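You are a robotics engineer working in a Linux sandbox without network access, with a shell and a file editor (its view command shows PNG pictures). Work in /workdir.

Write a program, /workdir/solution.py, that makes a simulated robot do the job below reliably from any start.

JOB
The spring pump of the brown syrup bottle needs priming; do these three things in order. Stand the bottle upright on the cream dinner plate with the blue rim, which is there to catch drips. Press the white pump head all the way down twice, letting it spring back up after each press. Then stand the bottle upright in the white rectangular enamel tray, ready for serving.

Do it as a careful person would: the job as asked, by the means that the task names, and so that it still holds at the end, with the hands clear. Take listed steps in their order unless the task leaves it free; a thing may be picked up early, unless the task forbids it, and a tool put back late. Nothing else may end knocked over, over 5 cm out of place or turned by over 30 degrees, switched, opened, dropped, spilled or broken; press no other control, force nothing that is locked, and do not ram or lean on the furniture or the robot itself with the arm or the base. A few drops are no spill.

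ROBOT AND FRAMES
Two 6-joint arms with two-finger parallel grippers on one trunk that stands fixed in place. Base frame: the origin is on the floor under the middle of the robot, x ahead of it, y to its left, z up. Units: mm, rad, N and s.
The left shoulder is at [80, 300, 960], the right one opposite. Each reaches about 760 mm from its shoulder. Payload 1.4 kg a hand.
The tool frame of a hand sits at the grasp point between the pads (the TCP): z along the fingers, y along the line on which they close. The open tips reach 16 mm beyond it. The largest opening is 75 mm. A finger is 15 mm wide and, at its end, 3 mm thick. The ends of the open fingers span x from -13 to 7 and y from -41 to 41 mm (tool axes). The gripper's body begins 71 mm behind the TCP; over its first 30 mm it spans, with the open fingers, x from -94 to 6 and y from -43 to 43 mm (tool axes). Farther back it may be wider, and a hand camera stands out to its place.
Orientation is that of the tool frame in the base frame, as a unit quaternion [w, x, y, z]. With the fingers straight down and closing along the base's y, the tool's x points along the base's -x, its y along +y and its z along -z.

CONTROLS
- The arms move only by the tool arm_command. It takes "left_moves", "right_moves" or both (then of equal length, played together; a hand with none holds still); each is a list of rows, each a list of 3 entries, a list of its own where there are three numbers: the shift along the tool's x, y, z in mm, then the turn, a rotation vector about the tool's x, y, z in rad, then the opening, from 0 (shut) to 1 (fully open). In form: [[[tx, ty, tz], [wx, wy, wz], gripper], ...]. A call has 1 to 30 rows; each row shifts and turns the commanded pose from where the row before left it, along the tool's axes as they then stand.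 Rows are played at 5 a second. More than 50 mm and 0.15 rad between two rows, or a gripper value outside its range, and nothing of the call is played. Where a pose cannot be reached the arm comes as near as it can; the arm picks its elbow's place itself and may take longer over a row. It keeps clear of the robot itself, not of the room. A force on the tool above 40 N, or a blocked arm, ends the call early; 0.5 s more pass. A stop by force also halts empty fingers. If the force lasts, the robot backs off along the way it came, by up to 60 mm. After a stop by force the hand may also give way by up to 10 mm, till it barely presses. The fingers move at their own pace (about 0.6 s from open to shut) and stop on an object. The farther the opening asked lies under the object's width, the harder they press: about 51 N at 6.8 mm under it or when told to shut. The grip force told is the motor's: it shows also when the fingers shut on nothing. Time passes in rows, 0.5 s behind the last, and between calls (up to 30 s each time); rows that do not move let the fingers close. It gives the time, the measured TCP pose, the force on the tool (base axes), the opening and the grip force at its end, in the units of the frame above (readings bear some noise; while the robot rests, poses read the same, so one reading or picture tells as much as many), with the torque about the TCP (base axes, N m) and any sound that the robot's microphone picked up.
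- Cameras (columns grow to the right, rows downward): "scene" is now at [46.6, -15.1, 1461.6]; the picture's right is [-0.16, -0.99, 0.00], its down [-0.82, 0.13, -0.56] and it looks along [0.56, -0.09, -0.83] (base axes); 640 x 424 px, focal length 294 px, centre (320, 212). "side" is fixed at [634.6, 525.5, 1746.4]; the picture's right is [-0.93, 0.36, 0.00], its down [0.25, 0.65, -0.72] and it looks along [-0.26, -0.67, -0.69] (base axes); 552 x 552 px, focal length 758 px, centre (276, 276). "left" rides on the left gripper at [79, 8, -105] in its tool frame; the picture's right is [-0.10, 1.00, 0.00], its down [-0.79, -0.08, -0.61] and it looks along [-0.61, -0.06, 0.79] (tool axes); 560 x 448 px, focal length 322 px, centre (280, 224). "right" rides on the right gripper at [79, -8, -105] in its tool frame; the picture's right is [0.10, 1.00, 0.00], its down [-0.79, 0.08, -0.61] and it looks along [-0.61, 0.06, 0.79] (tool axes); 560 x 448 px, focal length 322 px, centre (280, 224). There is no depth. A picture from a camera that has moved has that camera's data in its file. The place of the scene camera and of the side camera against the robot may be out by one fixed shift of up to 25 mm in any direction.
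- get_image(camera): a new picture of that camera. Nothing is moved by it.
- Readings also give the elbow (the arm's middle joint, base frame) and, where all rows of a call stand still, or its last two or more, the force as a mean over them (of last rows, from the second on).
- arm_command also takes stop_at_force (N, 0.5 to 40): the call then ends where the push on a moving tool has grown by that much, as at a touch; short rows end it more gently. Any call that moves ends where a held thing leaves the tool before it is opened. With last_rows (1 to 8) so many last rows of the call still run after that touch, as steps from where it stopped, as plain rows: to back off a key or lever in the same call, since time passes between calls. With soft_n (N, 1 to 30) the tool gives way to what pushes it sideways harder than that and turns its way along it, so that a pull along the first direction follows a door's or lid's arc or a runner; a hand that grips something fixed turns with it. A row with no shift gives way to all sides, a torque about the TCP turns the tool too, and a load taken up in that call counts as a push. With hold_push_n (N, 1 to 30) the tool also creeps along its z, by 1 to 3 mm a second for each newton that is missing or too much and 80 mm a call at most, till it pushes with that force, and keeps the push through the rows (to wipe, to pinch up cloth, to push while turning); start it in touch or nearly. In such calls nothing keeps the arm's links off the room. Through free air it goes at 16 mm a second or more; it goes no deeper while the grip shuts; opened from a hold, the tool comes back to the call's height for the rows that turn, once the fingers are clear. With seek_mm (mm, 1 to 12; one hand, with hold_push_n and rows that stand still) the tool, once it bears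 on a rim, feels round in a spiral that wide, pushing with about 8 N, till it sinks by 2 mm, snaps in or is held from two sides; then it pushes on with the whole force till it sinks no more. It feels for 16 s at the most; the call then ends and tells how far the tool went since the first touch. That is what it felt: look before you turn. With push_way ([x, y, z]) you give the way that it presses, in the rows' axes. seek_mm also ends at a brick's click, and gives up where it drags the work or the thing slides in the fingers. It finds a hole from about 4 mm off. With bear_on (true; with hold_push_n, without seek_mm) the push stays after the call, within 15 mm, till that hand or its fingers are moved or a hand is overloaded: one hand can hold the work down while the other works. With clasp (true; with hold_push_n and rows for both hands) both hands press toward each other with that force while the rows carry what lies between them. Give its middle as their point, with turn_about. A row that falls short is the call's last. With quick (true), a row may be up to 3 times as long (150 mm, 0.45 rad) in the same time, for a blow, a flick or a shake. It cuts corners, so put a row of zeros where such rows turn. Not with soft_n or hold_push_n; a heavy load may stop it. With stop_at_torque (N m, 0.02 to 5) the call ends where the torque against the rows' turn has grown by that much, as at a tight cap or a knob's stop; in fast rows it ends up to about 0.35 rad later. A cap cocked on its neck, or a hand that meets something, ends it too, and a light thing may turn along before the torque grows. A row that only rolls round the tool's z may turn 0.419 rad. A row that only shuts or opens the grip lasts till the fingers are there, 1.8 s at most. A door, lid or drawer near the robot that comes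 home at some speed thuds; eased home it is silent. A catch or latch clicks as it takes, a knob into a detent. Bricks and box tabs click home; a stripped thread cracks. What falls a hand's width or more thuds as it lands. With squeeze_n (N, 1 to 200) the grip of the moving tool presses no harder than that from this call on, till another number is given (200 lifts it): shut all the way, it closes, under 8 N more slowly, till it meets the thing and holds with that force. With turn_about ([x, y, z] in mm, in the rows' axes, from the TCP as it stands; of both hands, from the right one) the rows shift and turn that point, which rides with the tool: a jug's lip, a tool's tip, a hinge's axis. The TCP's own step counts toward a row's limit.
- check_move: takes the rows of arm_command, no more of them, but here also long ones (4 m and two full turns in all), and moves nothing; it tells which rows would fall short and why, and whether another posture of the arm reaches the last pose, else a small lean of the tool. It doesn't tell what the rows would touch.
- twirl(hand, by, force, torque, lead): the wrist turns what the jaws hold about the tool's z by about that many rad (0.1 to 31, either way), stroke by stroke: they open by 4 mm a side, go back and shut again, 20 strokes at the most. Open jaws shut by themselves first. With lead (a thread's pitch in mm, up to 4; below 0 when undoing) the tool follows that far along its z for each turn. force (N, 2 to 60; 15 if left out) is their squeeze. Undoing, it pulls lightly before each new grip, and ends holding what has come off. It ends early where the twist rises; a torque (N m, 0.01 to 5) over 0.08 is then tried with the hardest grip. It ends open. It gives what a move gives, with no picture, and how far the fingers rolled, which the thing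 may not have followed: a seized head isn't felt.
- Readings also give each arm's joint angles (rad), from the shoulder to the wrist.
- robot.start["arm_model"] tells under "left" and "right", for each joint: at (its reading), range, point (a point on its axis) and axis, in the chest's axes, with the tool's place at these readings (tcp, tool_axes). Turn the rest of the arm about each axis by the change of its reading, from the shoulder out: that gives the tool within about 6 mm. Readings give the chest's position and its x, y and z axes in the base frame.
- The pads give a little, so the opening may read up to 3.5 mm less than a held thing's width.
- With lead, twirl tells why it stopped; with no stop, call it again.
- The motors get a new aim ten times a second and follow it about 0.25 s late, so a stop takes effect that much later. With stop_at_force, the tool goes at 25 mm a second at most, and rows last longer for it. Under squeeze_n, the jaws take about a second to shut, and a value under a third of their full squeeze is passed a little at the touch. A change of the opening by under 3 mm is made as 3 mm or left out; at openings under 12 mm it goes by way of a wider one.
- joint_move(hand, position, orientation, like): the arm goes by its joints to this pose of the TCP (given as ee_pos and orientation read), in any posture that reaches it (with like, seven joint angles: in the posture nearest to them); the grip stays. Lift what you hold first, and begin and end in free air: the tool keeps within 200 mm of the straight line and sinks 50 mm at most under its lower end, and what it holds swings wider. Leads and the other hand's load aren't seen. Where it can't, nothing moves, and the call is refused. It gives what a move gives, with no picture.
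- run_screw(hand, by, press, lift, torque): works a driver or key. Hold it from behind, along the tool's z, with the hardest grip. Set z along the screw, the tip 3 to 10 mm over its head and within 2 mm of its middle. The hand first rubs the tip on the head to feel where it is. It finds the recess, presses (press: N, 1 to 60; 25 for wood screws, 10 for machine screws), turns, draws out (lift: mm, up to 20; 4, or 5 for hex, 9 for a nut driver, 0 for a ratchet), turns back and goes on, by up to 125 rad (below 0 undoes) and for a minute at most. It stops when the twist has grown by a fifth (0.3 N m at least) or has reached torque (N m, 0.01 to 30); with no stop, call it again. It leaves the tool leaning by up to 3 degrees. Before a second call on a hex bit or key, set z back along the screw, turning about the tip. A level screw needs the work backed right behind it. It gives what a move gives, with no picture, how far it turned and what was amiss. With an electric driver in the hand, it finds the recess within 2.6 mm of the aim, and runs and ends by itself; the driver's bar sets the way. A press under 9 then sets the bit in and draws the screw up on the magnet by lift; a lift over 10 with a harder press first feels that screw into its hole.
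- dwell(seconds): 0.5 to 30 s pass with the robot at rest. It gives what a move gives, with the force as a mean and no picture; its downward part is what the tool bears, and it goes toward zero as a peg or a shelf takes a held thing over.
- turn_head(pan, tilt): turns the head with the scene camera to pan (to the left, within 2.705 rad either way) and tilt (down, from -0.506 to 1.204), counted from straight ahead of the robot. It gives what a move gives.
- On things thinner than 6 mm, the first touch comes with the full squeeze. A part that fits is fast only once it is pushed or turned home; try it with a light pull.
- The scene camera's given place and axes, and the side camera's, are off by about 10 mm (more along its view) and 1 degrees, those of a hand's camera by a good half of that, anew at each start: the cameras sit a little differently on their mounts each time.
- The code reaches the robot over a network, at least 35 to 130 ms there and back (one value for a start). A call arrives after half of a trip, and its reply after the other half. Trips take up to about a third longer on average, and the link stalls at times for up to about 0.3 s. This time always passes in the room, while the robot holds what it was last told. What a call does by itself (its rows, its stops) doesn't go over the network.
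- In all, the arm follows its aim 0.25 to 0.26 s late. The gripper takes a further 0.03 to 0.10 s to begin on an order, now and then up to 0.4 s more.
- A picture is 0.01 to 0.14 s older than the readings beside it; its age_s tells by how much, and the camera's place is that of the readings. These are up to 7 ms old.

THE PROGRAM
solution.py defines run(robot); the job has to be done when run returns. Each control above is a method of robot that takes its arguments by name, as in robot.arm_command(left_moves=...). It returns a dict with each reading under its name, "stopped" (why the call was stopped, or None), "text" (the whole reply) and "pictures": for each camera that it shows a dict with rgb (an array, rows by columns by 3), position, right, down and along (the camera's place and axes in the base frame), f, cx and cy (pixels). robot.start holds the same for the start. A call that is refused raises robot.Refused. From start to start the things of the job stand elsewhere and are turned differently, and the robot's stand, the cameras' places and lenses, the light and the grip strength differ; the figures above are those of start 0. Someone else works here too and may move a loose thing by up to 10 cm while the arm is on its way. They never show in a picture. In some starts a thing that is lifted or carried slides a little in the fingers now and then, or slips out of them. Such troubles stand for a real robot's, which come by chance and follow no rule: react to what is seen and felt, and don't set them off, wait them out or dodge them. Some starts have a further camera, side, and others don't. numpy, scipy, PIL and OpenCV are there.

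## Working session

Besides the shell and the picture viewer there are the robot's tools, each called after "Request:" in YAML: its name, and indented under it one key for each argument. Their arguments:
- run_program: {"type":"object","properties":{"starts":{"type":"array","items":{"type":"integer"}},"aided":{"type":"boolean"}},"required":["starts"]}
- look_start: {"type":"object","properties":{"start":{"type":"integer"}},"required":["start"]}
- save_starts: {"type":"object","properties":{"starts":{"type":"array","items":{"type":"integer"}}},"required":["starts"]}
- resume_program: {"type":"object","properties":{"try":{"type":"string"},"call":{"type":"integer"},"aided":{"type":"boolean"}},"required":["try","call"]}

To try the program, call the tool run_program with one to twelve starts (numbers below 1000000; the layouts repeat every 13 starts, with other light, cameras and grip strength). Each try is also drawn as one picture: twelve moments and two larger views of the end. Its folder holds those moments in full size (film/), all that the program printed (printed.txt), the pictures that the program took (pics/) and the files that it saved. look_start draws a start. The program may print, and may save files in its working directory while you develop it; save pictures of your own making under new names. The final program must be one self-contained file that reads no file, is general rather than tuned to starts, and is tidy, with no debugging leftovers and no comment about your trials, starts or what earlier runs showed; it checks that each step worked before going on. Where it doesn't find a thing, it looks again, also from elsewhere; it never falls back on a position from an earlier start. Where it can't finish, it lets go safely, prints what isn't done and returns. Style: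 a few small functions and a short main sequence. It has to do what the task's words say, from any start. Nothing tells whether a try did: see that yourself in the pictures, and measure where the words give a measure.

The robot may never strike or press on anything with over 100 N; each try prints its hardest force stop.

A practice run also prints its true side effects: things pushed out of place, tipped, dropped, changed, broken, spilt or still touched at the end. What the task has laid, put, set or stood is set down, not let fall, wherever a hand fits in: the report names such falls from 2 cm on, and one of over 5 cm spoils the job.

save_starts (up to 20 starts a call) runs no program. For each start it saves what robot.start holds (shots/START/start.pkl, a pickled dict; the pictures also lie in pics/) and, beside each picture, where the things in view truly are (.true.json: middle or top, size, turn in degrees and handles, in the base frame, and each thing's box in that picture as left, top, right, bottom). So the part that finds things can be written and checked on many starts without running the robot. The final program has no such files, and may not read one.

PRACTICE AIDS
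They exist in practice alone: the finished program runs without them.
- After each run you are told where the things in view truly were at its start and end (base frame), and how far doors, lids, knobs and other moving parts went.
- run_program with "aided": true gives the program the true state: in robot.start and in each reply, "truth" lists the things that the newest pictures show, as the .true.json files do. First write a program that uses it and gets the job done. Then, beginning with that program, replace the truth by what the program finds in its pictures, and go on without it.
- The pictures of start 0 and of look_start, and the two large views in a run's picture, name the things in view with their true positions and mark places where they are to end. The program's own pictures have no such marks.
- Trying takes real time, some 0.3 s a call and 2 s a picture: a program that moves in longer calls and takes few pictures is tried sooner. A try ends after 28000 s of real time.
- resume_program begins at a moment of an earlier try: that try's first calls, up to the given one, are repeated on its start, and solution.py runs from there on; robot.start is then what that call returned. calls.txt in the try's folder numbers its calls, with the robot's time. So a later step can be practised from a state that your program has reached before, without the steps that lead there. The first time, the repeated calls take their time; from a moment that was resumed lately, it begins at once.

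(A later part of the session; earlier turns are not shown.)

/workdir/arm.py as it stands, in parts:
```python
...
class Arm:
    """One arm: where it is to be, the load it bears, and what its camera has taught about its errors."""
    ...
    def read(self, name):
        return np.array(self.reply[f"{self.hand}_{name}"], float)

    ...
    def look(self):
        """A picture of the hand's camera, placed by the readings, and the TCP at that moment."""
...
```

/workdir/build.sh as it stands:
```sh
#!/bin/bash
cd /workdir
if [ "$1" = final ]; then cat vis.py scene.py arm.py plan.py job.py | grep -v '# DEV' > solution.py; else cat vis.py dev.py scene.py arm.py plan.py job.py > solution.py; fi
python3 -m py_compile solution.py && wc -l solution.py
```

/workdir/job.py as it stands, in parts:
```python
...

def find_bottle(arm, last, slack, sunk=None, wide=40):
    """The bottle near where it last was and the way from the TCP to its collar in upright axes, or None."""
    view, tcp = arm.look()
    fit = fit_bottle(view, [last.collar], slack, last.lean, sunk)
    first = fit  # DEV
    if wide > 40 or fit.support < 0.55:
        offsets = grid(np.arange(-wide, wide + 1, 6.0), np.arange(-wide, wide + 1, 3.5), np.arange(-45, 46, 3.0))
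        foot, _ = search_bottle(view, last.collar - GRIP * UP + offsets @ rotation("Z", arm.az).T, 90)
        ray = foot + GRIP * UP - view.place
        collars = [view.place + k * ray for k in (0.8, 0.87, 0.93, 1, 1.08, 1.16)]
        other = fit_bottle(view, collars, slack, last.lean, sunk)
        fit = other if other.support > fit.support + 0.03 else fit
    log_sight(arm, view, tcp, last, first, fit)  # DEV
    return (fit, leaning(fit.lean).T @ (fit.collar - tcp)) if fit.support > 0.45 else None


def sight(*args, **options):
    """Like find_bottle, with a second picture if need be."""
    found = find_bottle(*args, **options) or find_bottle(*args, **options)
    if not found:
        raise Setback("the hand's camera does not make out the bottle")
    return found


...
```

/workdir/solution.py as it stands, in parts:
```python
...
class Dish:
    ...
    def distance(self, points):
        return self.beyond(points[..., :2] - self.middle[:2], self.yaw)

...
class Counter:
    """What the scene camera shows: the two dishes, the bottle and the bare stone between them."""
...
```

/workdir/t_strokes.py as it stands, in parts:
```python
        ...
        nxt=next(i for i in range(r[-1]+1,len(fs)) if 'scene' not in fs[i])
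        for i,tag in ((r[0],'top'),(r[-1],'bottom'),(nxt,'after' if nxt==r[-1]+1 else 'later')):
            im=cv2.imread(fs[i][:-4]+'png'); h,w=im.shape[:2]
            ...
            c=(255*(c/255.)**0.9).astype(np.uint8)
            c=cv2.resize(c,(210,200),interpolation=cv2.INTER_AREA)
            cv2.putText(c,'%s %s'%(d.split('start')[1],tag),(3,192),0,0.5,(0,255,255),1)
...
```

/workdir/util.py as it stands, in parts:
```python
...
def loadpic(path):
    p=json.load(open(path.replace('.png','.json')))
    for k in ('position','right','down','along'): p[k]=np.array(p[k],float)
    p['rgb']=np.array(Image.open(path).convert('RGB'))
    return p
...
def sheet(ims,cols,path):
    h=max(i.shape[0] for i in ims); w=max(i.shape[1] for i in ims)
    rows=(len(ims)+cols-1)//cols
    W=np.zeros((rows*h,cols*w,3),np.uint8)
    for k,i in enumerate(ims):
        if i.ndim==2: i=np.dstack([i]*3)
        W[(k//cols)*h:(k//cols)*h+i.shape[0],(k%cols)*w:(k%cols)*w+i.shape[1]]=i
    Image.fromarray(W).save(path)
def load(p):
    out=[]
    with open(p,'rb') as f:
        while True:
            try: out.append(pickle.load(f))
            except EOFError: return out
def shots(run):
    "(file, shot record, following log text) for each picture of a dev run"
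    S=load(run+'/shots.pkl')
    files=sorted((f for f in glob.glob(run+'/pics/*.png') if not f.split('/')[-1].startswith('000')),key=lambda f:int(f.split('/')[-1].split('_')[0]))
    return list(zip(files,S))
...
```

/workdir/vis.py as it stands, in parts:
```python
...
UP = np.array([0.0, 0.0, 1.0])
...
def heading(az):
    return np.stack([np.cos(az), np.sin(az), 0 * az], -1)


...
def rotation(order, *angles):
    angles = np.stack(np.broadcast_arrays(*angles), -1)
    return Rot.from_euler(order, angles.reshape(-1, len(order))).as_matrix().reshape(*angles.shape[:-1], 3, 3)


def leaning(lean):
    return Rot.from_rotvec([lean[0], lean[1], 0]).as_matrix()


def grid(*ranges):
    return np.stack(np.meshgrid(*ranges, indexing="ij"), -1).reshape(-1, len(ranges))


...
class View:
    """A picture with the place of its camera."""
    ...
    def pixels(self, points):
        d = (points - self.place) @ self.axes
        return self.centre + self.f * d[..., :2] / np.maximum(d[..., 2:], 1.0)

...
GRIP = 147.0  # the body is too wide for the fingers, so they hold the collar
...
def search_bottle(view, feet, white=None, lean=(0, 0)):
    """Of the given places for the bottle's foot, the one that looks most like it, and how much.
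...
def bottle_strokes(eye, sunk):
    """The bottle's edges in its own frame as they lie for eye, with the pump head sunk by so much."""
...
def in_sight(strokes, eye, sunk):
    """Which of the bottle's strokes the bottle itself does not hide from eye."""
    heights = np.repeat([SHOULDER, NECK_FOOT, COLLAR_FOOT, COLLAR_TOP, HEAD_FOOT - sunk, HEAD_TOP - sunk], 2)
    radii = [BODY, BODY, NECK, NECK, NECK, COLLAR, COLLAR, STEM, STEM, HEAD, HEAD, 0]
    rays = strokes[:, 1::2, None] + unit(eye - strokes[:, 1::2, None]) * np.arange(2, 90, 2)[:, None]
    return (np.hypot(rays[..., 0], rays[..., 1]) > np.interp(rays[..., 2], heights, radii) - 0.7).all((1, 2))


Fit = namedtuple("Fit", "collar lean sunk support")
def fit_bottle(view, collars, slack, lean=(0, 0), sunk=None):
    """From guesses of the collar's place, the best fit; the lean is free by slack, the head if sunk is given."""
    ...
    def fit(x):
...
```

Request:
save_starts:
  starts: [119]

```text
shots/119: start.pkl, pics/000_scene.true.json, pics/000_right.true.json, pics/000_left.true.json, pics/000_side.true.json
```

```bash
cd /workdir && cat > t_119.py <<'E'
for f in ('vis','scene','arm','plan','job'): exec(open(f+'.py').read())
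from util import *
def log(*a): pass
keep=log_curve=log_survey=log
def log_sight(arm,view,tcp,last,first,fit): print('   first %.2f'%first.support,'fit %.2f'%fit.support,fit.collar,np.degrees(fit.lean))
np.set_printoptions(precision=1,suppress=True)
class R:
    start=start(119)
    def get_image(self,camera): return {'pictures':{camera:self.pic}}
r=R(); arm=Arm(r,'right'); D='runs/026_start119/pics/'
fs=sorted(glob.glob(D+'0*_right.png')); print([f[-13:-10] for f in fs])
for f in fs[1:7]:
    r.pic=loadpic(f); arm.look()
print('mount',arm.mount[0]-arm.told_mount[0])
r.pic=loadpic(D+'083_right.png'); arm.az,arm.pitch=0.87,0.52
print(grep:= [l for l in open('runs/027_start119/log.txt') if 'offset' in l or 'confirm' in l][:4])
for lean in ((0,0),(0.05,0),(-0.05,0),(0,0.05),(0,-0.05),(0,-0.1),(0,0.1)):
    arm.lean=np.array([*lean,0]); print(lean)
    find_bottle(arm,Fit(np.array([590,-178,1060.]),np.zeros(2),0,0),0.08,wide=110)
E
python3 t_119.py; grep -E "sight|offset|mount" runs/027_start119/log.txt | sed -n 1,14p | cut -c1-130
```

```text
['000', '005', '007', '011', '016', '019', '022', '025', '081', '083']
mount [ 2.  -4.   0.6]
['  offset [22.7  1.2 -2.3]\n', '  confirm [25.8  6.8  5.3] 26.640544357708613\n', '  offset [ 46.2  31.9 -27.1]\n', '  confirm [23.9 -0.1  3.3] 7.06469389882384\n']
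(0, 0)
   first 0.66 fit 0.66 [ 591.8 -174.8 1054.1] [ 4.2 -0.1]
(0.05, 0)
   first 0.67 fit 0.67 [ 592.7 -172.6 1062.9] [ 6.6 -0.5]
(-0.05, 0)
   first 0.67 fit 0.67 [ 591.  -175.7 1045.6] [1.4 1.2]
(0, 0.05)
   first 0.67 fit 0.67 [ 589.9 -175.7 1050.4] [5.5 2.4]
(0, -0.05)
   first 0.66 fit 0.66 [ 591.4 -175.9 1057.6] [ 4.1 -3.1]
(0, -0.1)
   first 0.66 fit 0.66 [ 592.2 -175.  1061.4] [ 3.  -5.8]
(0, 0.1)
   first 0.67 fit 0.67 [ 590.7 -173.4 1046.8] [6.7 5.2]
  mount [ 2.  -4.   0.6] sup 0.75
  sight 10 [212.4  -4.4 -12.4] jump [23.  -1.9  4.2] lean [ 4.9 -1.9] sunk -0.0 sup 0.71 (first 0.71) | true [501.0, 35.0, 977.0] 
  offset [22.7  1.2 -2.3]
  mount [ 2.1 -4.3  0.4] sup 0.75
  sight 14 [123.3   5.3   2.8] jump [5.2 1.8 1.4] lean [ 1.8 -0.6] sunk -0.0 sup 0.70 (first 0.70) | true [501.0, 35.0, 977.0] til
  mount [ 2.2 -4.4  0.5] sup 0.75
  sight 17 [67.3  1.5  3.7] jump [1.8 2.6 3.2] lean [-1.  -0.5] sunk -0.0 sup 0.63 (first 0.63) | true [501.0, 35.0, 977.0] tilt 0
  sight 20 [20.6  0.2 -2.4] jump [-2.6  1.3  1.1] lean [0.3 0.6] sunk 0.0 sup 0.62 (first 0.62) | true [501.0, 35.0, 977.0] tilt 0
  sight 22 [ 0.5 -0.6  0.3] jump [ 0.8 -0.3  1. ] lean [1.1 1.3] sunk -0.0 sup 0.63 (first 0.63) | true [501.0, 35.0, 977.0] tilt 
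  sight 72 [222.2   2.7 -40.5] jump [ 34.    0.9 -27. ] lean [ 1.7 -1.5] sunk 0.0 sup 0.48 (first 0.44) | true [589.0, -168.0, 982
  offset [ 46.2  31.9 -27.1]
  sight 77 [ 87.7 -10.2 -39.4] jump [-34.8  -2.6  21. ] lean [5.3 1.6] sunk -0.0 sup 0.56 (first 0.40) | true [589.0, -168.0, 982.
  sight 79 [ 58.3   3.5 -60.7] jump [-7.   0.1  2. ] lean [0.4 2.5] sunk -0.0 sup 0.61 (first 0.61) | true [589.0, -168.0, 982.0] 
  sight 82 [  8.8   0.5 -63. ] jump [1.1 1.6 0.2] lean [0.7 0.2] sunk -0.0 sup 0.52 (first 0.52) | true [589.0, -168.0, 982.0] til
```

```bash
cd /workdir && cat > t_119b.py <<'E'
for f in ('vis','scene','arm','plan','job'): exec(open(f+'.py').read())
from util import *
import sys
np.set_printoptions(precision=1,suppress=True)
ims=[]
for run,n in (('runs/027_start119',72),('runs/027_start114',122)):
    K=[k for k in load(run+'/kept.pkl') if k['n']==n][0]; f=[f for f,s in shots(run) if s['n']==n][0]
    v=View(loadpic(f)); v.place,v.axes=K['place'],K['axes']; v.hidden=np.unpackbits(K['hidden']).reshape(v.hidden.shape)
    last,fit=Fit(*K['last']),Fit(*K['fit']); print(f,last.collar,fit.collar)
    offsets = grid(np.arange(-110, 111, 6.0), np.arange(-110, 111, 3.5), np.arange(-45, 46, 3.0))
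    foot,sc=search_bottle(v,last.collar-GRIP*UP+offsets@rotation("Z",K['az']).T,90); print('search',foot+GRIP*UP,'%.2f'%sc)
    ray=foot+GRIP*UP-v.place
    for k in (0.8,0.87,0.93,1,1.08,1.16):
        g=fit_bottle(v,[v.place+k*ray],0.08); print(' ',k,g.collar,np.degrees(g.lean),'%.2f'%g.support)
    im=(255*(v.rgb/255)**0.7).astype(np.uint8); im[v.hidden>0]=im[v.hidden>0]//2+np.array([0,0,90],np.uint8)
    im=cv2.resize(im,None,fx=2,fy=2,interpolation=cv2.INTER_CUBIC)
    T=leaning(fit.lean); ft=fit.collar-GRIP*T[:,2]; eye=T.T@(v.place-ft); S=bottle_strokes(eye,fit.sunk); S=S[in_sight(S,eye,fit.sunk)]
    for q in v.pixels(ft+S@T.T)[:,::2].reshape(-1,2): cv2.circle(im,tuple((2*q+0.5).round().astype(int).tolist()),1,(0,255,0),-1)
    ims.append(im[0:560,300:820][::-1,::-1])
sheet(ims,2,'m1.png')
E
python3 t_119b.py
```

```text
runs/027_start119/pics/082_right.png [ 586.6 -163.9 1057.3] [ 607.7 -137.3 1030.3]
search [ 581.1 -161.9 1039.3] 2.97
  0.8 [ 562.  -197.6 1030.6] [-7.7  2.3] 0.40
  0.87 [ 568.9 -187.4 1031.4] [-2.4  1.8] 0.43
  0.93 [ 586.7 -167.3 1030.8] [-3.9 -2.2] 0.38
  1 [ 607.7 -137.3 1030.3] [2.3 0.3] 0.48
  1.08 [ 620.2 -122.3 1030.3] [-0.3  1.4] 0.45
  1.16 [ 629.4 -113.1 1030.4] [0.5 1.5] 0.46
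runs/027_start114/pics/138_right.png [ 545. -337. 1061.] [ 544.2 -338.6 1055.1]
search [ 645.  -275.5 1064. ] 2.64
  0.8 [ 628.2 -278.3 1072.1] [1.6 9.8] 0.37
  0.87 [ 631.  -277.6 1071.8] [1.2 8.7] 0.37
  0.93 [ 643.4 -273.6 1069.2] [-0.   9.2] 0.36
  1 [ 642.2 -274.  1069.6] [0.1 8.9] 0.36
  1.08 [ 658.5 -267.1 1060.9] [3.1 2.1] 0.34
  1.16 [ 687.8 -255.8 1049.5] [-1.3  6. ] 0.38
```

View /workdir/m1.png

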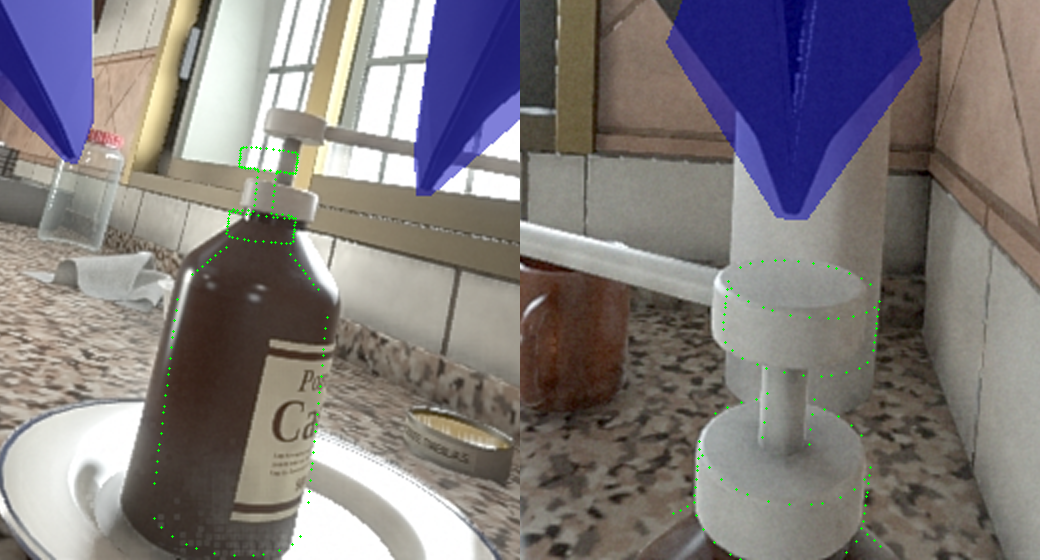

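```bash
cd /workdir && python3 - <<'E'
s=open('job.py').read()
a=s.index('def find_bottle'); b=s.index('def sight(')
s=s[:a]+'''def find_bottle(arm, last, slack, sunk=None, wide=False):
    """The bottle near where it last was and the way from the TCP to its collar in upright axes, or None."""
    view, tcp = arm.look()
    fit = fit_bottle(view, [last.collar], slack, last.lean, sunk)
    first = fit  # DEV
    reach, rolls = (110, (0, -0.09, 0.09)) if wide else (40, (0,))
    offsets = grid(np.arange(-reach, reach + 1, 6.0), np.arange(-reach, reach + 1, 3.5), np.arange(-45, 46, 3.0))
    for roll in rolls:
        if fit.support < 0.55 or wide and not roll:
            lean = roll * heading(arm.az)[:2]
            down = -GRIP * leaning(lean)[:, 2]
            foot, _ = search_bottle(view, last.collar + down + offsets @ rotation("Z", arm.az).T, 90, lean)
            collars = [view.place + k * (foot - down - view.place) for k in (0.8, 0.87, 0.93, 1, 1.08, 1.16)]
            other = fit_bottle(view, collars, slack, last.lean + lean, sunk)
            fit = other if other.support > fit.support + 0.03 else fit
    log_sight(arm, view, tcp, last, first, fit)  # DEV
    return (fit, leaning(fit.lean).T @ (fit.collar - tcp)) if fit.support > 0.45 else None


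'''+s[b:]
s=s.replace("wide=110","wide=True")
open('job.py','w').write(s)
E
cat > t_first.py <<'E'
for f in ('vis','scene','arm','plan','job'): exec(open(f+'.py').read())
from util import *
import sys,re
from multiprocessing import Pool
np.set_printoptions(precision=1,suppress=True)
OUT=[]
def log_sight(arm,view,tcp,last,first,fit): OUT.append(fit)
class A:
    def look(s): return s.v,s.tcp
def one(a):
    run,K,f=a; v=View(loadpic(f)); v.place,v.axes=K['place'],K['axes']; v.hidden=np.unpackbits(K['hidden']).reshape(v.hidden.shape)
    arm=A(); arm.v,arm.tcp,arm.az=v,K['tcp'],float(K['az']); find_bottle(arm,Fit(*K['last']),0.08,wide=True); new,old=OUT[-1],Fit(*K['fit'])
    t=np.array(K['true']['centre'])+70*UP; e=lambda x:K['tcp']+leaning(x.lean).T@(x.collar-K['tcp'])-t
    return '%s %d old %.2f %s new %.2f %s lean %s'%(run[5:],K['n'],old.support,e(old),new.support,e(new),np.degrees(new.lean))
jobs,total=[],0
for run in sorted(glob.glob('runs/019_*')+glob.glob('runs/02[0-47]_*')):
    F={s['n']:f for f,s in shots(run)}; L=open(run+'/log.txt').read()
    firsts={int(m) for m in re.findall(r'plan.*\n(?:(?!  sight).*\n)*  sight (\d+)',L)}; total+=len(firsts)
    jobs+=[(run,K,F[K['n']]) for K in load(run+'/kept.pkl') if K['n'] in firsts and K['fit'][3]<0.55]
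print(total,len(jobs))
with Pool(2) as p: print('\n'.join(p.map(one,jobs)))
E
export OMP_NUM_THREADS=1 OPENBLAS_NUM_THREADS=1; time python3 t_first.py
```

```text
201 2
020_start36 225 old 0.53 [47.2 -5.7 29.2] new 0.65 [-2.8 -6.5  9.3] lean [-4.5 -2.8]
027_start119 72 old 0.48 [ 19.   29.3 -27.6] new 0.69 [ 4.  -5.4 -8.9] lean [6.1 6. ]
real	0m6.315s
user	0m7.693s
sys	0m0.884s
```

```bash
cd /workdir && ./build.sh final && awk 'length>120' solution.py | wc -l && grep -cE "DEV|log_|truth" solution.py; cp vis.py scene.py arm.py plan.py job.py solution.py old/ctx7/
```

```text
1089 solution.py
0
0
```

Request:
run_program:
  starts: [124,125,126,127,128,129,130,131,132,133,134,135]

```text
start 124: the program ran to its end; ended at 230 s after 278 calls; force stops 0; side effects: none; picture: runs/030_start124/film.png
truly, at the start (base frame, mm): cocoa syrup bottle middle [463.0, -53.0, 977.0], turned 86.0 degrees; dirty plate middle [581.0, -341.0, 912.0], turned -166.0 degrees; syrup pump middle [486.0, -55.0, 1080.0], slid to -0.0 (shut 0.0, open 16.0); enamel tray middle [515.0, 361.0, 915.0], turned -119.0 degrees; right window cupboard door middle [408.0, -304.0, 504.0], turned to 0.0 degrees (shut 0.0, open 88.0); top kitchen drawer middle [610.0, 573.0, 752.0], slid to 0.0 (shut 0.0, open 432.0); left window cupboard door middle [408.0, 139.0, 503.0], turned to 0.0 degrees (shut 0.0, open 100.0)
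truly, at the end (base frame, mm): cocoa syrup bottle middle [509.0, 362.0, 981.0], turned 138.0 degrees; dirty plate middle [581.0, -341.0, 912.0], turned -167.0 degrees; syrup pump middle [524.0, 379.0, 1084.0], slid to -0.0 (shut 0.0, open 16.0); enamel tray middle [515.0, 361.0, 915.0], turned -119.0 degrees
truly, parts that move: syrup pump slides from 0 (shut) to 16 (open) mm: -0 at the start, -0 to 16 on the way, -0 at the end; right window cupboard door turns from 0 (shut) to 88 (open) degrees: 0 at the start, 0 to 0 on the way, 0 at the end; top kitchen drawer slides from 0 (shut) to 432 (open) mm: 0 at the start, 0 to 0 on the way, 0 at the end; left window cupboard door turns from 0 (shut) to 100 (open) degrees: 0 at the start, 0 to 0 on the way, 0 at the end
The bottle is primed and stands in the tray.

start 125: the program ran to its end; ended at 183 s after 230 calls; force stops 0; side effects: none; picture: runs/030_start125/film.png
truly, at the start (base frame, mm): cocoa syrup bottle middle [413.0, -80.0, 977.0], turned -163.0 degrees; dirty plate middle [431.0, -315.0, 912.0], turned 98.0 degrees; syrup pump middle [406.0, -58.0, 1080.0], slid to -0.0 (shut 0.0, open 16.0); enamel tray middle [459.0, 268.0, 915.0], turned 115.0 degrees; white tub middle [672.0, 110.0, 925.0], turned -90.0 degrees
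truly, at the end (base frame, mm): cocoa syrup bottle middle [480.0, 262.0, 981.0], turned -137.0 degrees; dirty plate middle [431.0, -315.0, 912.0], turned 98.0 degrees; syrup pump middle [464.0, 279.0, 1084.0], slid to -0.0 (shut 0.0, open 16.0); enamel tray middle [459.0, 268.0, 915.0], turned 114.0 degrees
truly, parts that move: syrup pump slides from 0 (shut) to 16 (open) mm: -0 at the start, -0 to 16 on the way, -0 at the end; top kitchen drawer slides from 0 (shut) to 432 (open) mm: 0 at the start, 0 to 0 on the way, 0 at the end
The bottle is primed and stands in the tray.

start 126: the program ran to its end; ended at 333 s after 393 calls; force stops 0; side effects: none; picture: runs/030_start126/film.png
truly, at the start (base frame, mm): cocoa syrup bottle middle [472.0, 55.0, 977.0], turned 19.0 degrees; dirty plate middle [467.0, -273.0, 912.0], turned -82.0 degrees; syrup pump middle [479.0, 33.0, 1080.0], slid to -0.0 (shut 0.0, open 16.0); enamel tray middle [502.0, 351.0, 915.0], turned -31.0 degrees; left window cupboard door middle [408.0, 189.0, 503.0], turned to 0.0 degrees (shut 0.0, open 100.0); right window cupboard door middle [408.0, -254.0, 504.0], turned to 0.0 degrees (shut 0.0, open 88.0)
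truly, at the end (base frame, mm): cocoa syrup bottle middle [497.0, 348.0, 981.0], turned 147.0 degrees; dirty plate middle [467.0, -273.0, 912.0], turned -82.0 degrees; syrup pump middle [509.0, 367.0, 1084.0], slid to -0.0 (shut 0.0, open 16.0); enamel tray middle [502.0, 351.0, 915.0], turned -31.0 degrees
truly, parts that move: syrup pump slides from 0 (shut) to 16 (open) mm: -0 at the start, -0 to 16 on the way, -0 at the end; left window cupboard door turns from 0 (shut) to 100 (open) degrees: 0 at the start, 0 to 0 on the way, 0 at the end; right window cupboard door turns from 0 (shut) to 88 (open) degrees: 0 at the start, 0 to 0 on the way, 0 at the end; top kitchen drawer slides from 0 (shut) to 432 (open) mm: 0 at the start, 0 to 0 on the way, 0 at the end
Setback: the hand's camera does not make out the bottle.
Setback: the bottle may have been moved.
Setback: the bottle may have been moved.
The bottle is primed and stands in the tray.

start 127: the program ran to its end; ended at 293 s after 346 calls; force stops 0; side effects: none; picture: runs/030_start127/film.png
truly, at the start (base frame, mm): cocoa syrup bottle middle [504.0, 22.0, 977.0], turned -137.0 degrees; dirty plate middle [542.0, -326.0, 912.0], turned -62.0 degrees; syrup pump middle [488.0, 39.0, 1080.0], slid to -0.0 (shut 0.0, open 16.0); enamel tray middle [572.0, 254.0, 915.0], turned 12.0 degrees; left window cupboard door middle [408.0, 239.0, 503.0], turned to 0.0 degrees (shut 0.0, open 100.0); right window cupboard door middle [408.0, -204.0, 504.0], turned to 0.0 degrees (shut 0.0, open 88.0)
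truly, at the end (base frame, mm): cocoa syrup bottle middle [574.0, 258.0, 981.0], turned 138.0 degrees; dirty plate middle [542.0, -326.0, 912.0], turned -62.0 degrees; syrup pump middle [589.0, 275.0, 1084.0], slid to -0.0 (shut 0.0, open 16.0); enamel tray middle [572.0, 254.0, 915.0], turned 12.0 degrees
truly, parts that move: syrup pump slides from 0 (shut) to 16 (open) mm: -0 at the start, -0 to 16 on the way, -0 at the end; left window cupboard door turns from 0 (shut) to 100 (open) degrees: 0 at the start, 0 to 0 on the way, 0 at the end; right window cupboard door turns from 0 (shut) to 88 (open) degrees: 0 at the start, 0 to 0 on the way, 0 at the end
Setback: the hand's camera does not make out the bottle.
Setback: the bottle may have been moved.
Setback: the bottle may have been moved.
The bottle is primed and stands in the tray.

start 128: the program ran to its end; ended at 236 s after 292 calls; force stops 0; side effects: none; picture: runs/030_start128/film.png
truly, at the start (base frame, mm): cocoa syrup bottle middle [541.0, -45.0, 977.0], turned 65.0 degrees; dirty plate middle [689.0, -293.0, 912.0], turned 30.0 degrees; syrup pump middle [562.0, -55.0, 1080.0], slid to -0.0 (shut 0.0, open 16.0); enamel tray middle [592.0, 277.0, 915.0], turned 9.0 degrees; right window cupboard door middle [508.0, -304.0, 504.0], turned to 0.0 degrees (shut 0.0, open 88.0)
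truly, at the end (base frame, mm): cocoa syrup bottle middle [584.0, 277.0, 981.0], turned 139.0 degrees; dirty plate middle [689.0, -293.0, 912.0], turned 30.0 degrees; syrup pump middle [599.0, 294.0, 1084.0], slid to -0.0 (shut 0.0, open 16.0); enamel tray middle [592.0, 277.0, 915.0], turned 9.0 degrees
truly, parts that move: syrup pump slides from 0 (shut) to 16 (open) mm: -0 at the start, -0 to 16 on the way, -0 at the end; right window cupboard door turns from 0 (shut) to 88 (open) degrees: 0 at the start, 0 to 0 on the way, 0 at the end; shutter crank turns from 0 (shut) to 3600 (open) degrees: 2614.7 at the start, 2614.7 to 2614.7 on the way, 2614.7 at the end; top kitchen drawer slides from 0 (shut) to 432 (open) mm: 0 at the start, 0 to 0 on the way, 0 at the end
The bottle is primed and stands in the tray.

start 129: the program ran to its end; ended at 189 s after 224 calls; force stops 0; side effects: none; picture: runs/030_start129/film.png
truly, at the start (base frame, mm): cocoa syrup bottle middle [662.0, 89.0, 977.0], turned 22.0 degrees; dirty plate middle [434.0, -157.0, 912.0], turned -75.0 degrees; syrup pump middle [670.0, 68.0, 1080.0], slid to -0.0 (shut 0.0, open 16.0); enamel tray middle [473.0, 210.0, 915.0], turned -72.0 degrees; dirty mug middle [771.0, -230.0, 948.0], turned 180.0 degrees; kitchen roll middle [830.0, -390.0, 1015.0], turned -90.0 degrees; tin of board oil middle [810.0, -50.0, 911.0], turned -90.0 degrees
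truly, at the end (base frame, mm): cocoa syrup bottle middle [467.0, 208.0, 981.0], turned 6.0 degrees; dirty plate middle [434.0, -157.0, 912.0], turned -75.0 degrees; syrup pump middle [469.0, 185.0, 1084.0], slid to -0.0 (shut 0.0, open 16.0); enamel tray middle [473.0, 210.0, 915.0], turned -72.0 degrees
truly, parts that move: syrup pump slides from 0 (shut) to 16 (open) mm: -0 at the start, -0 to 16 on the way, -0 at the end
The bottle is primed and stands in the tray.

start 130: the program ran to its end; ended at 224 s after 277 calls; force stops 0; side effects: none; picture: runs/030_start130/film.png
truly, at the start (base frame, mm): cocoa syrup bottle middle [421.0, -81.0, 977.0], turned -73.0 degrees; dirty plate middle [505.0, -417.0, 912.0], turned 173.0 degrees; syrup pump middle [399.0, -88.0, 1080.0], slid to -0.0 (shut 0.0, open 16.0); enamel tray middle [496.0, 88.0, 915.0], turned -7.0 degrees
truly, at the end (base frame, mm): cocoa syrup bottle middle [492.0, 90.0, 981.0], turned 51.0 degrees; dirty plate middle [505.0, -417.0, 912.0], turned 173.0 degrees; syrup pump middle [510.0, 75.0, 1084.0], slid to -0.0 (shut 0.0, open 16.0); enamel tray middle [496.0, 88.0, 915.0], turned -7.0 degrees
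truly, parts that move: syrup pump slides from 0 (shut) to 16 (open) mm: -0 at the start, -0 to 16 on the way, -0 at the end
The bottle is primed and stands in the tray.

start 131: the program ran to its end; ended at 263 s after 302 calls; force stops 0; side effects: none; picture: runs/030_start131/film.png
truly, at the start (base frame, mm): cocoa syrup bottle middle [504.0, -47.0, 977.0], turned -62.0 degrees; dirty plate middle [584.0, -318.0, 912.0], turned 125.0 degrees; syrup pump middle [484.0, -58.0, 1080.0], slid to -0.0 (shut 0.0, open 16.0); enamel tray middle [496.0, 313.0, 915.0], turned -51.0 degrees; left window cupboard door middle [408.0, 239.0, 503.0], turned to 0.0 degrees (shut 0.0, open 100.0); right window cupboard door middle [408.0, -204.0, 504.0], turned to 0.0 degrees (shut 0.0, open 88.0)
truly, at the end (base frame, mm): cocoa syrup bottle middle [492.0, 308.0, 981.0], turned -14.0 degrees; dirty plate middle [584.0, -318.0, 912.0], turned 125.0 degrees; syrup pump middle [487.0, 286.0, 1084.0], slid to -0.0 (shut 0.0, open 16.0); enamel tray middle [496.0, 313.0, 915.0], turned -51.0 degrees
truly, parts that move: syrup pump slides from 0 (shut) to 16 (open) mm: -0 at the start, -0 to 16 on the way, -0 at the end; left window cupboard door turns from 0 (shut) to 100 (open) degrees: 0 at the start, 0 to 0 on the way, 0 at the end; right window cupboard door turns from 0 (shut) to 88 (open) degrees: 0 at the start, 0 to 0 on the way, 0 at the end
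Setback: the bottle has been moved.
The bottle is primed and stands in the tray.

start 132: the program ran to its end; ended at 243 s after 289 calls; force stops 0; side effects: none; picture: runs/030_start132/film.png
truly, at the start (base frame, mm): cocoa syrup bottle middle [501.0, 35.0, 977.0], turned 20.0 degrees; dirty plate middle [606.0, -176.0, 912.0], turned 163.0 degrees; syrup pump middle [509.0, 13.0, 1080.0], slid to -0.0 (shut 0.0, open 16.0); enamel tray middle [494.0, 437.0, 915.0], turned -83.0 degrees; right window cupboard door middle [408.0, -304.0, 504.0], turned to 0.0 degrees (shut 0.0, open 88.0); left window cupboard door middle [408.0, 139.0, 503.0], turned to 0.0 degrees (shut 0.0, open 100.0); top kitchen drawer middle [610.0, 573.0, 752.0], slid to 0.0 (shut 0.0, open 432.0)
truly, at the end (base frame, mm): cocoa syrup bottle middle [489.0, 437.0, 981.0], turned 147.0 degrees; dirty plate middle [606.0, -176.0, 912.0], turned 163.0 degrees; syrup pump middle [501.0, 456.0, 1084.0], slid to -0.0 (shut 0.0, open 16.0); enamel tray middle [494.0, 437.0, 915.0], turned -83.0 degrees
truly, parts that move: syrup pump slides from 0 (shut) to 16 (open) mm: -0 at the start, -0 to 16 on the way, -0 at the end; right window cupboard door turns from 0 (shut) to 88 (open) degrees: 0 at the start, 0 to 0 on the way, 0 at the end; left window cupboard door turns from 0 (shut) to 100 (open) degrees: 0 at the start, 0 to 0 on the way, 0 at the end; top kitchen drawer slides from 0 (shut) to 432 (open) mm: 0 at the start, 0 to 0 on the way, 0 at the end
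Setback: the bottle has been moved.
The bottle is primed and stands in the tray.

start 133: the program ran to its end; ended at 210 s after 251 calls; force stops 0; side effects: none; picture: runs/030_start133/film.png
truly, at the start (base frame, mm): cocoa syrup bottle middle [485.0, 40.0, 977.0], turned -147.0 degrees; dirty plate middle [600.0, -278.0, 912.0], turned 91.0 degrees; syrup pump middle [473.0, 59.0, 1080.0], slid to -0.0 (shut 0.0, open 16.0); enamel tray middle [473.0, 305.0, 915.0], turned -72.0 degrees; right window cupboard door middle [408.0, -304.0, 504.0], turned to 0.0 degrees (shut 0.0, open 88.0); left window cupboard door middle [408.0, 139.0, 503.0], turned to 0.0 degrees (shut 0.0, open 100.0)
truly, at the end (base frame, mm): cocoa syrup bottle middle [490.0, 271.0, 981.0], turned -115.0 degrees; dirty plate middle [600.0, -278.0, 912.0], turned 91.0 degrees; syrup pump middle [469.0, 281.0, 1084.0], slid to -0.0 (shut 0.0, open 16.0); enamel tray middle [473.0, 305.0, 915.0], turned -72.0 degrees
truly, parts that move: syrup pump slides from 0 (shut) to 16 (open) mm: -0 at the start, -0 to 16 on the way, -0 at the end; right window cupboard door turns from 0 (shut) to 88 (open) degrees: 0 at the start, 0 to 0 on the way, 0 at the end; left window cupboard door turns from 0 (shut) to 100 (open) degrees: 0 at the start, 0 to 0 on the way, 0 at the end; shutter crank turns from 0 (shut) to 3600 (open) degrees: 2614.7 at the start, 2614.7 to 2614.7 on the way, 2614.7 at the end; top kitchen drawer slides from 0 (shut) to 432 (open) mm: 0 at the start, 0 to 0 on the way, 0 at the end
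Setback: the bottle has been moved.
The bottle is primed and stands in the tray.

start 134: the program ran to its end; ended at 196 s after 240 calls; force stops 0; side effects: none; picture: runs/030_start134/film.png
truly, at the start (base frame, mm): cocoa syrup bottle middle [608.0, -24.0, 977.0], turned 89.0 degrees; dirty plate middle [473.0, -305.0, 912.0], turned 95.0 degrees; syrup pump middle [631.0, -24.0, 1080.0], slid to -0.0 (shut 0.0, open 16.0); enamel tray middle [459.0, 285.0, 915.0], turned 43.0 degrees; top kitchen drawer middle [560.0, 523.0, 752.0], slid to 0.0 (shut 0.0, open 432.0)
truly, at the end (base frame, mm): cocoa syrup bottle middle [441.0, 270.0, 981.0], turned 92.0 degrees; dirty plate middle [473.0, -305.0, 912.0], turned 95.0 degrees; syrup pump middle [464.0, 271.0, 1084.0], slid to -0.0 (shut 0.0, open 16.0); enamel tray middle [459.0, 285.0, 915.0], turned 43.0 degrees
truly, parts that move: syrup pump slides from 0 (shut) to 16 (open) mm: -0 at the start, -0 to 16 on the way, -0 at the end; top kitchen drawer slides from 0 (shut) to 432 (open) mm: 0 at the start, 0 to 0 on the way, 0 at the end
Setback: the hand's camera does not make out the bottle.
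The bottle is primed and stands in the tray.

start 135: the program ran to its end; ended at 215 s after 239 calls; force stops 0; side effects: none; picture: runs/030_start135/film.png
truly, at the start (base frame, mm): cocoa syrup bottle middle [638.0, 77.0, 977.0], turned 152.0 degrees; dirty plate middle [517.0, -259.0, 912.0], turned 86.0 degrees; syrup pump middle [649.0, 97.0, 1080.0], slid to -0.0 (shut 0.0, open 16.0); enamel tray middle [496.0, 319.0, 915.0], turned -134.0 degrees; right window cupboard door middle [408.0, -254.0, 504.0], turned to 0.0 degrees (shut 0.0, open 88.0); top kitchen drawer middle [610.0, 623.0, 752.0], slid to 0.0 (shut 0.0, open 432.0); left window cupboard door middle [408.0, 189.0, 503.0], turned to 0.0 degrees (shut 0.0, open 100.0)
truly, at the end (base frame, mm): cocoa syrup bottle middle [466.0, 295.0, 981.0], turned -146.0 degrees; dirty plate middle [517.0, -259.0, 912.0], turned 86.0 degrees; syrup pump middle [453.0, 314.0, 1084.0], slid to -0.0 (shut 0.0, open 16.0); enamel tray middle [496.0, 319.0, 915.0], turned -134.0 degrees
truly, parts that move: syrup pump slides from 0 (shut) to 16 (open) mm: -0 at the start, -0 to 16 on the way, -0 at the end; right window cupboard door turns from 0 (shut) to 88 (open) degrees: 0 at the start, 0 to 0 on the way, 0 at the end; top kitchen drawer slides from 0 (shut) to 432 (open) mm: 0 at the start, 0 to 0 on the way, 0 at the end; left window cupboard door turns from 0 (shut) to 100 (open) degrees: 0 at the start, 0 to 0 on the way, 0 at the end
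Setback: the hand's camera does not make out the bottle.
The bottle is primed and stands in the tray.
```

```bash
cd /workdir; cat > t_story.py <<'E'
"""For unaided runs: what happened between surveys, from the calls and pictures."""
import sys,re,os,glob,json,numpy as np
import solution as S, util
from multiprocessing import Pool
def story(d):
    fs=[f for f in sorted(glob.glob(d+'/pics/*.png'),key=lambda f:int(os.path.basename(f).split('_')[0])) if not os.path.basename(f).startswith('000')]
    it=iter(fs); seq=''; marks=[]
    for c in [l.split()[3] for l in open(d+'/calls.txt') if l[0].isdigit()]:
        k={'joint_move':'j','arm_command':'a','turn_head':'t'}.get(c)
        if not k:
            f=next(it); k='S' if 'scene' in f else 'h'
            if k=='S' and re.search(r'(aaj{1,8}|t)$',seq): marks.append((len(seq),f))
        seq+=k
    c=S.Counter(None); out=[]; prev=None
    for i,f in marks:
        miss=c.read(S.View(util.loadpic(f)))
        if miss: out.append('?'+miss); continue
        if prev:
            part=seq[prev[0]+1:i]; hold=re.search(r'[hS]a(j{5}[jhS]*)aa',part)
            if re.search('(hj){7}',part.split('a',1)[-1]) and not hold: tag='PRESSx%d(off %d, nozzle %d)'%(len(re.findall('(?:hj){8,}',part.split('a',1)[-1])),np.linalg.norm((prev[1]-c.plate.middle)[:2]),c.plate.distance(prev[1]+105*S.heading(prev[2])))
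            elif hold: tag='carry'+'+slide'*hold[1].count('h')+('' if 'S' in hold[1] else '+CUT')
            else: tag='abort(moved %d)'%np.linalg.norm((c.foot-prev[1])[:2])
            where='plate' if c.plate.distance(c.foot)<0 else 'tray' if c.tray.distance(c.foot)<0 else ''
            out.append(tag+('>'+where if hold and where else ''))
        prev=(i,c.foot,c.spout)
    return d[5:]+' '+'; '.join(out)
with Pool(2) as p: print('\n'.join(p.map(story,sys.argv[1:])))
E
export OMP_NUM_THREADS=1 OPENBLAS_NUM_THREADS=1; python3 t_story.py runs/030_start*
sed -i "s/((r\[0\],'top'),(r\[-1\],'bottom'),/((r[-1],'bottom'),/; s/(210,200)/(158,150)/; s/(3,192)/(3,144)/" t_strokes.py
python3 t_strokes.py m1.png runs/030_start12[4-9] | tr '\n' ' '; python3 t_strokes.py m2.png runs/030_start13[0-5] | tr '\n' ' '; python3 -c "
import cv2,numpy as np; cv2.imwrite('m1.png',np.hstack([cv2.imread('m1.png'),cv2.imread('m2.png')]))"
```

```text
030_start124 carry>plate; PRESSx2(off 9, nozzle -15); carry; carry>tray
030_start125 carry>plate; PRESSx2(off 26, nozzle -23); carry>tray
030_start126 abort(moved 88); abort(moved 0); carry>plate; carry>plate; PRESSx2(off 11, nozzle -17); abort(moved 0); carry; carry>tray
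030_start127 abort(moved 77); abort(moved 0); carry>plate; PRESSx2(off 18, nozzle -19); carry; abort(moved 0); carry>tray
030_start128 carry>plate; PRESSx2(off 15, nozzle -22); carry+slide; carry>tray
030_start129 carry>plate; PRESSx2(off 17, nozzle -23); carry>tray
030_start130 carry; carry>plate; PRESSx2(off 14, nozzle -21); carry>tray
030_start131 abort(moved 96); carry>plate; PRESSx2(off 21, nozzle -26); carry; carry>tray
030_start132 abort(moved 97); carry>plate; PRESSx2(off 15, nozzle -20); carry; carry>tray
030_start133 abort(moved 0); carry>plate; PRESSx2(off 21, nozzle -28); carry>tray
030_start134 abort(moved 68); carry>plate; PRESSx2(off 10, nozzle -17); carry>tray
030_start135 abort(moved 97); carry>plate; PRESSx2(off 18, nozzle -25); carry>tray
runs/030_start124 [(11, 31), (13, 33)] runs/030_start125 [(15, 23), (12, 25)] runs/030_start126 [(12, 23), (11, 27)] runs/030_start127 [(10, 26), (11, 26)] runs/030_start128 [(12, 33), (12, 36)] runs/030_start129 [(13, 33), (11, 25)] runs/030_start130 [(14, 32), (13, 27)] runs/030_start131 [(13, 36), (14, 34)] runs/030_start132 [(11, 28), (12, 28)] runs/030_start133 [(12, 32), (12, 35)] runs/030_start134 [(12, 31), (13, 32)] runs/030_start135 [(10, 28), (12, 27)] 
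```

View /workdir/m1.png

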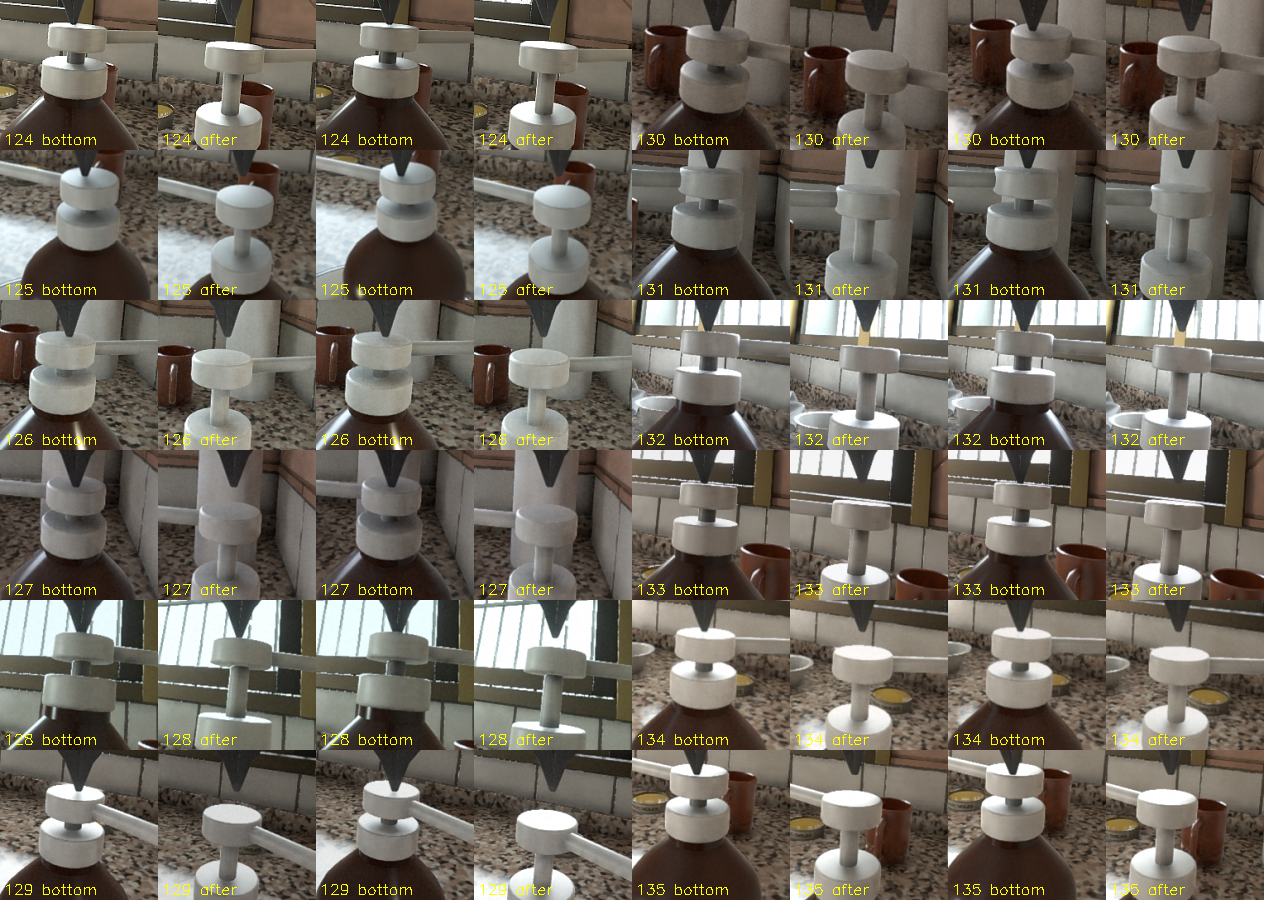

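```bash
cd /workdir; cmp solution.py runs/030_start124/solution.py && echo same
```

```text
same
```

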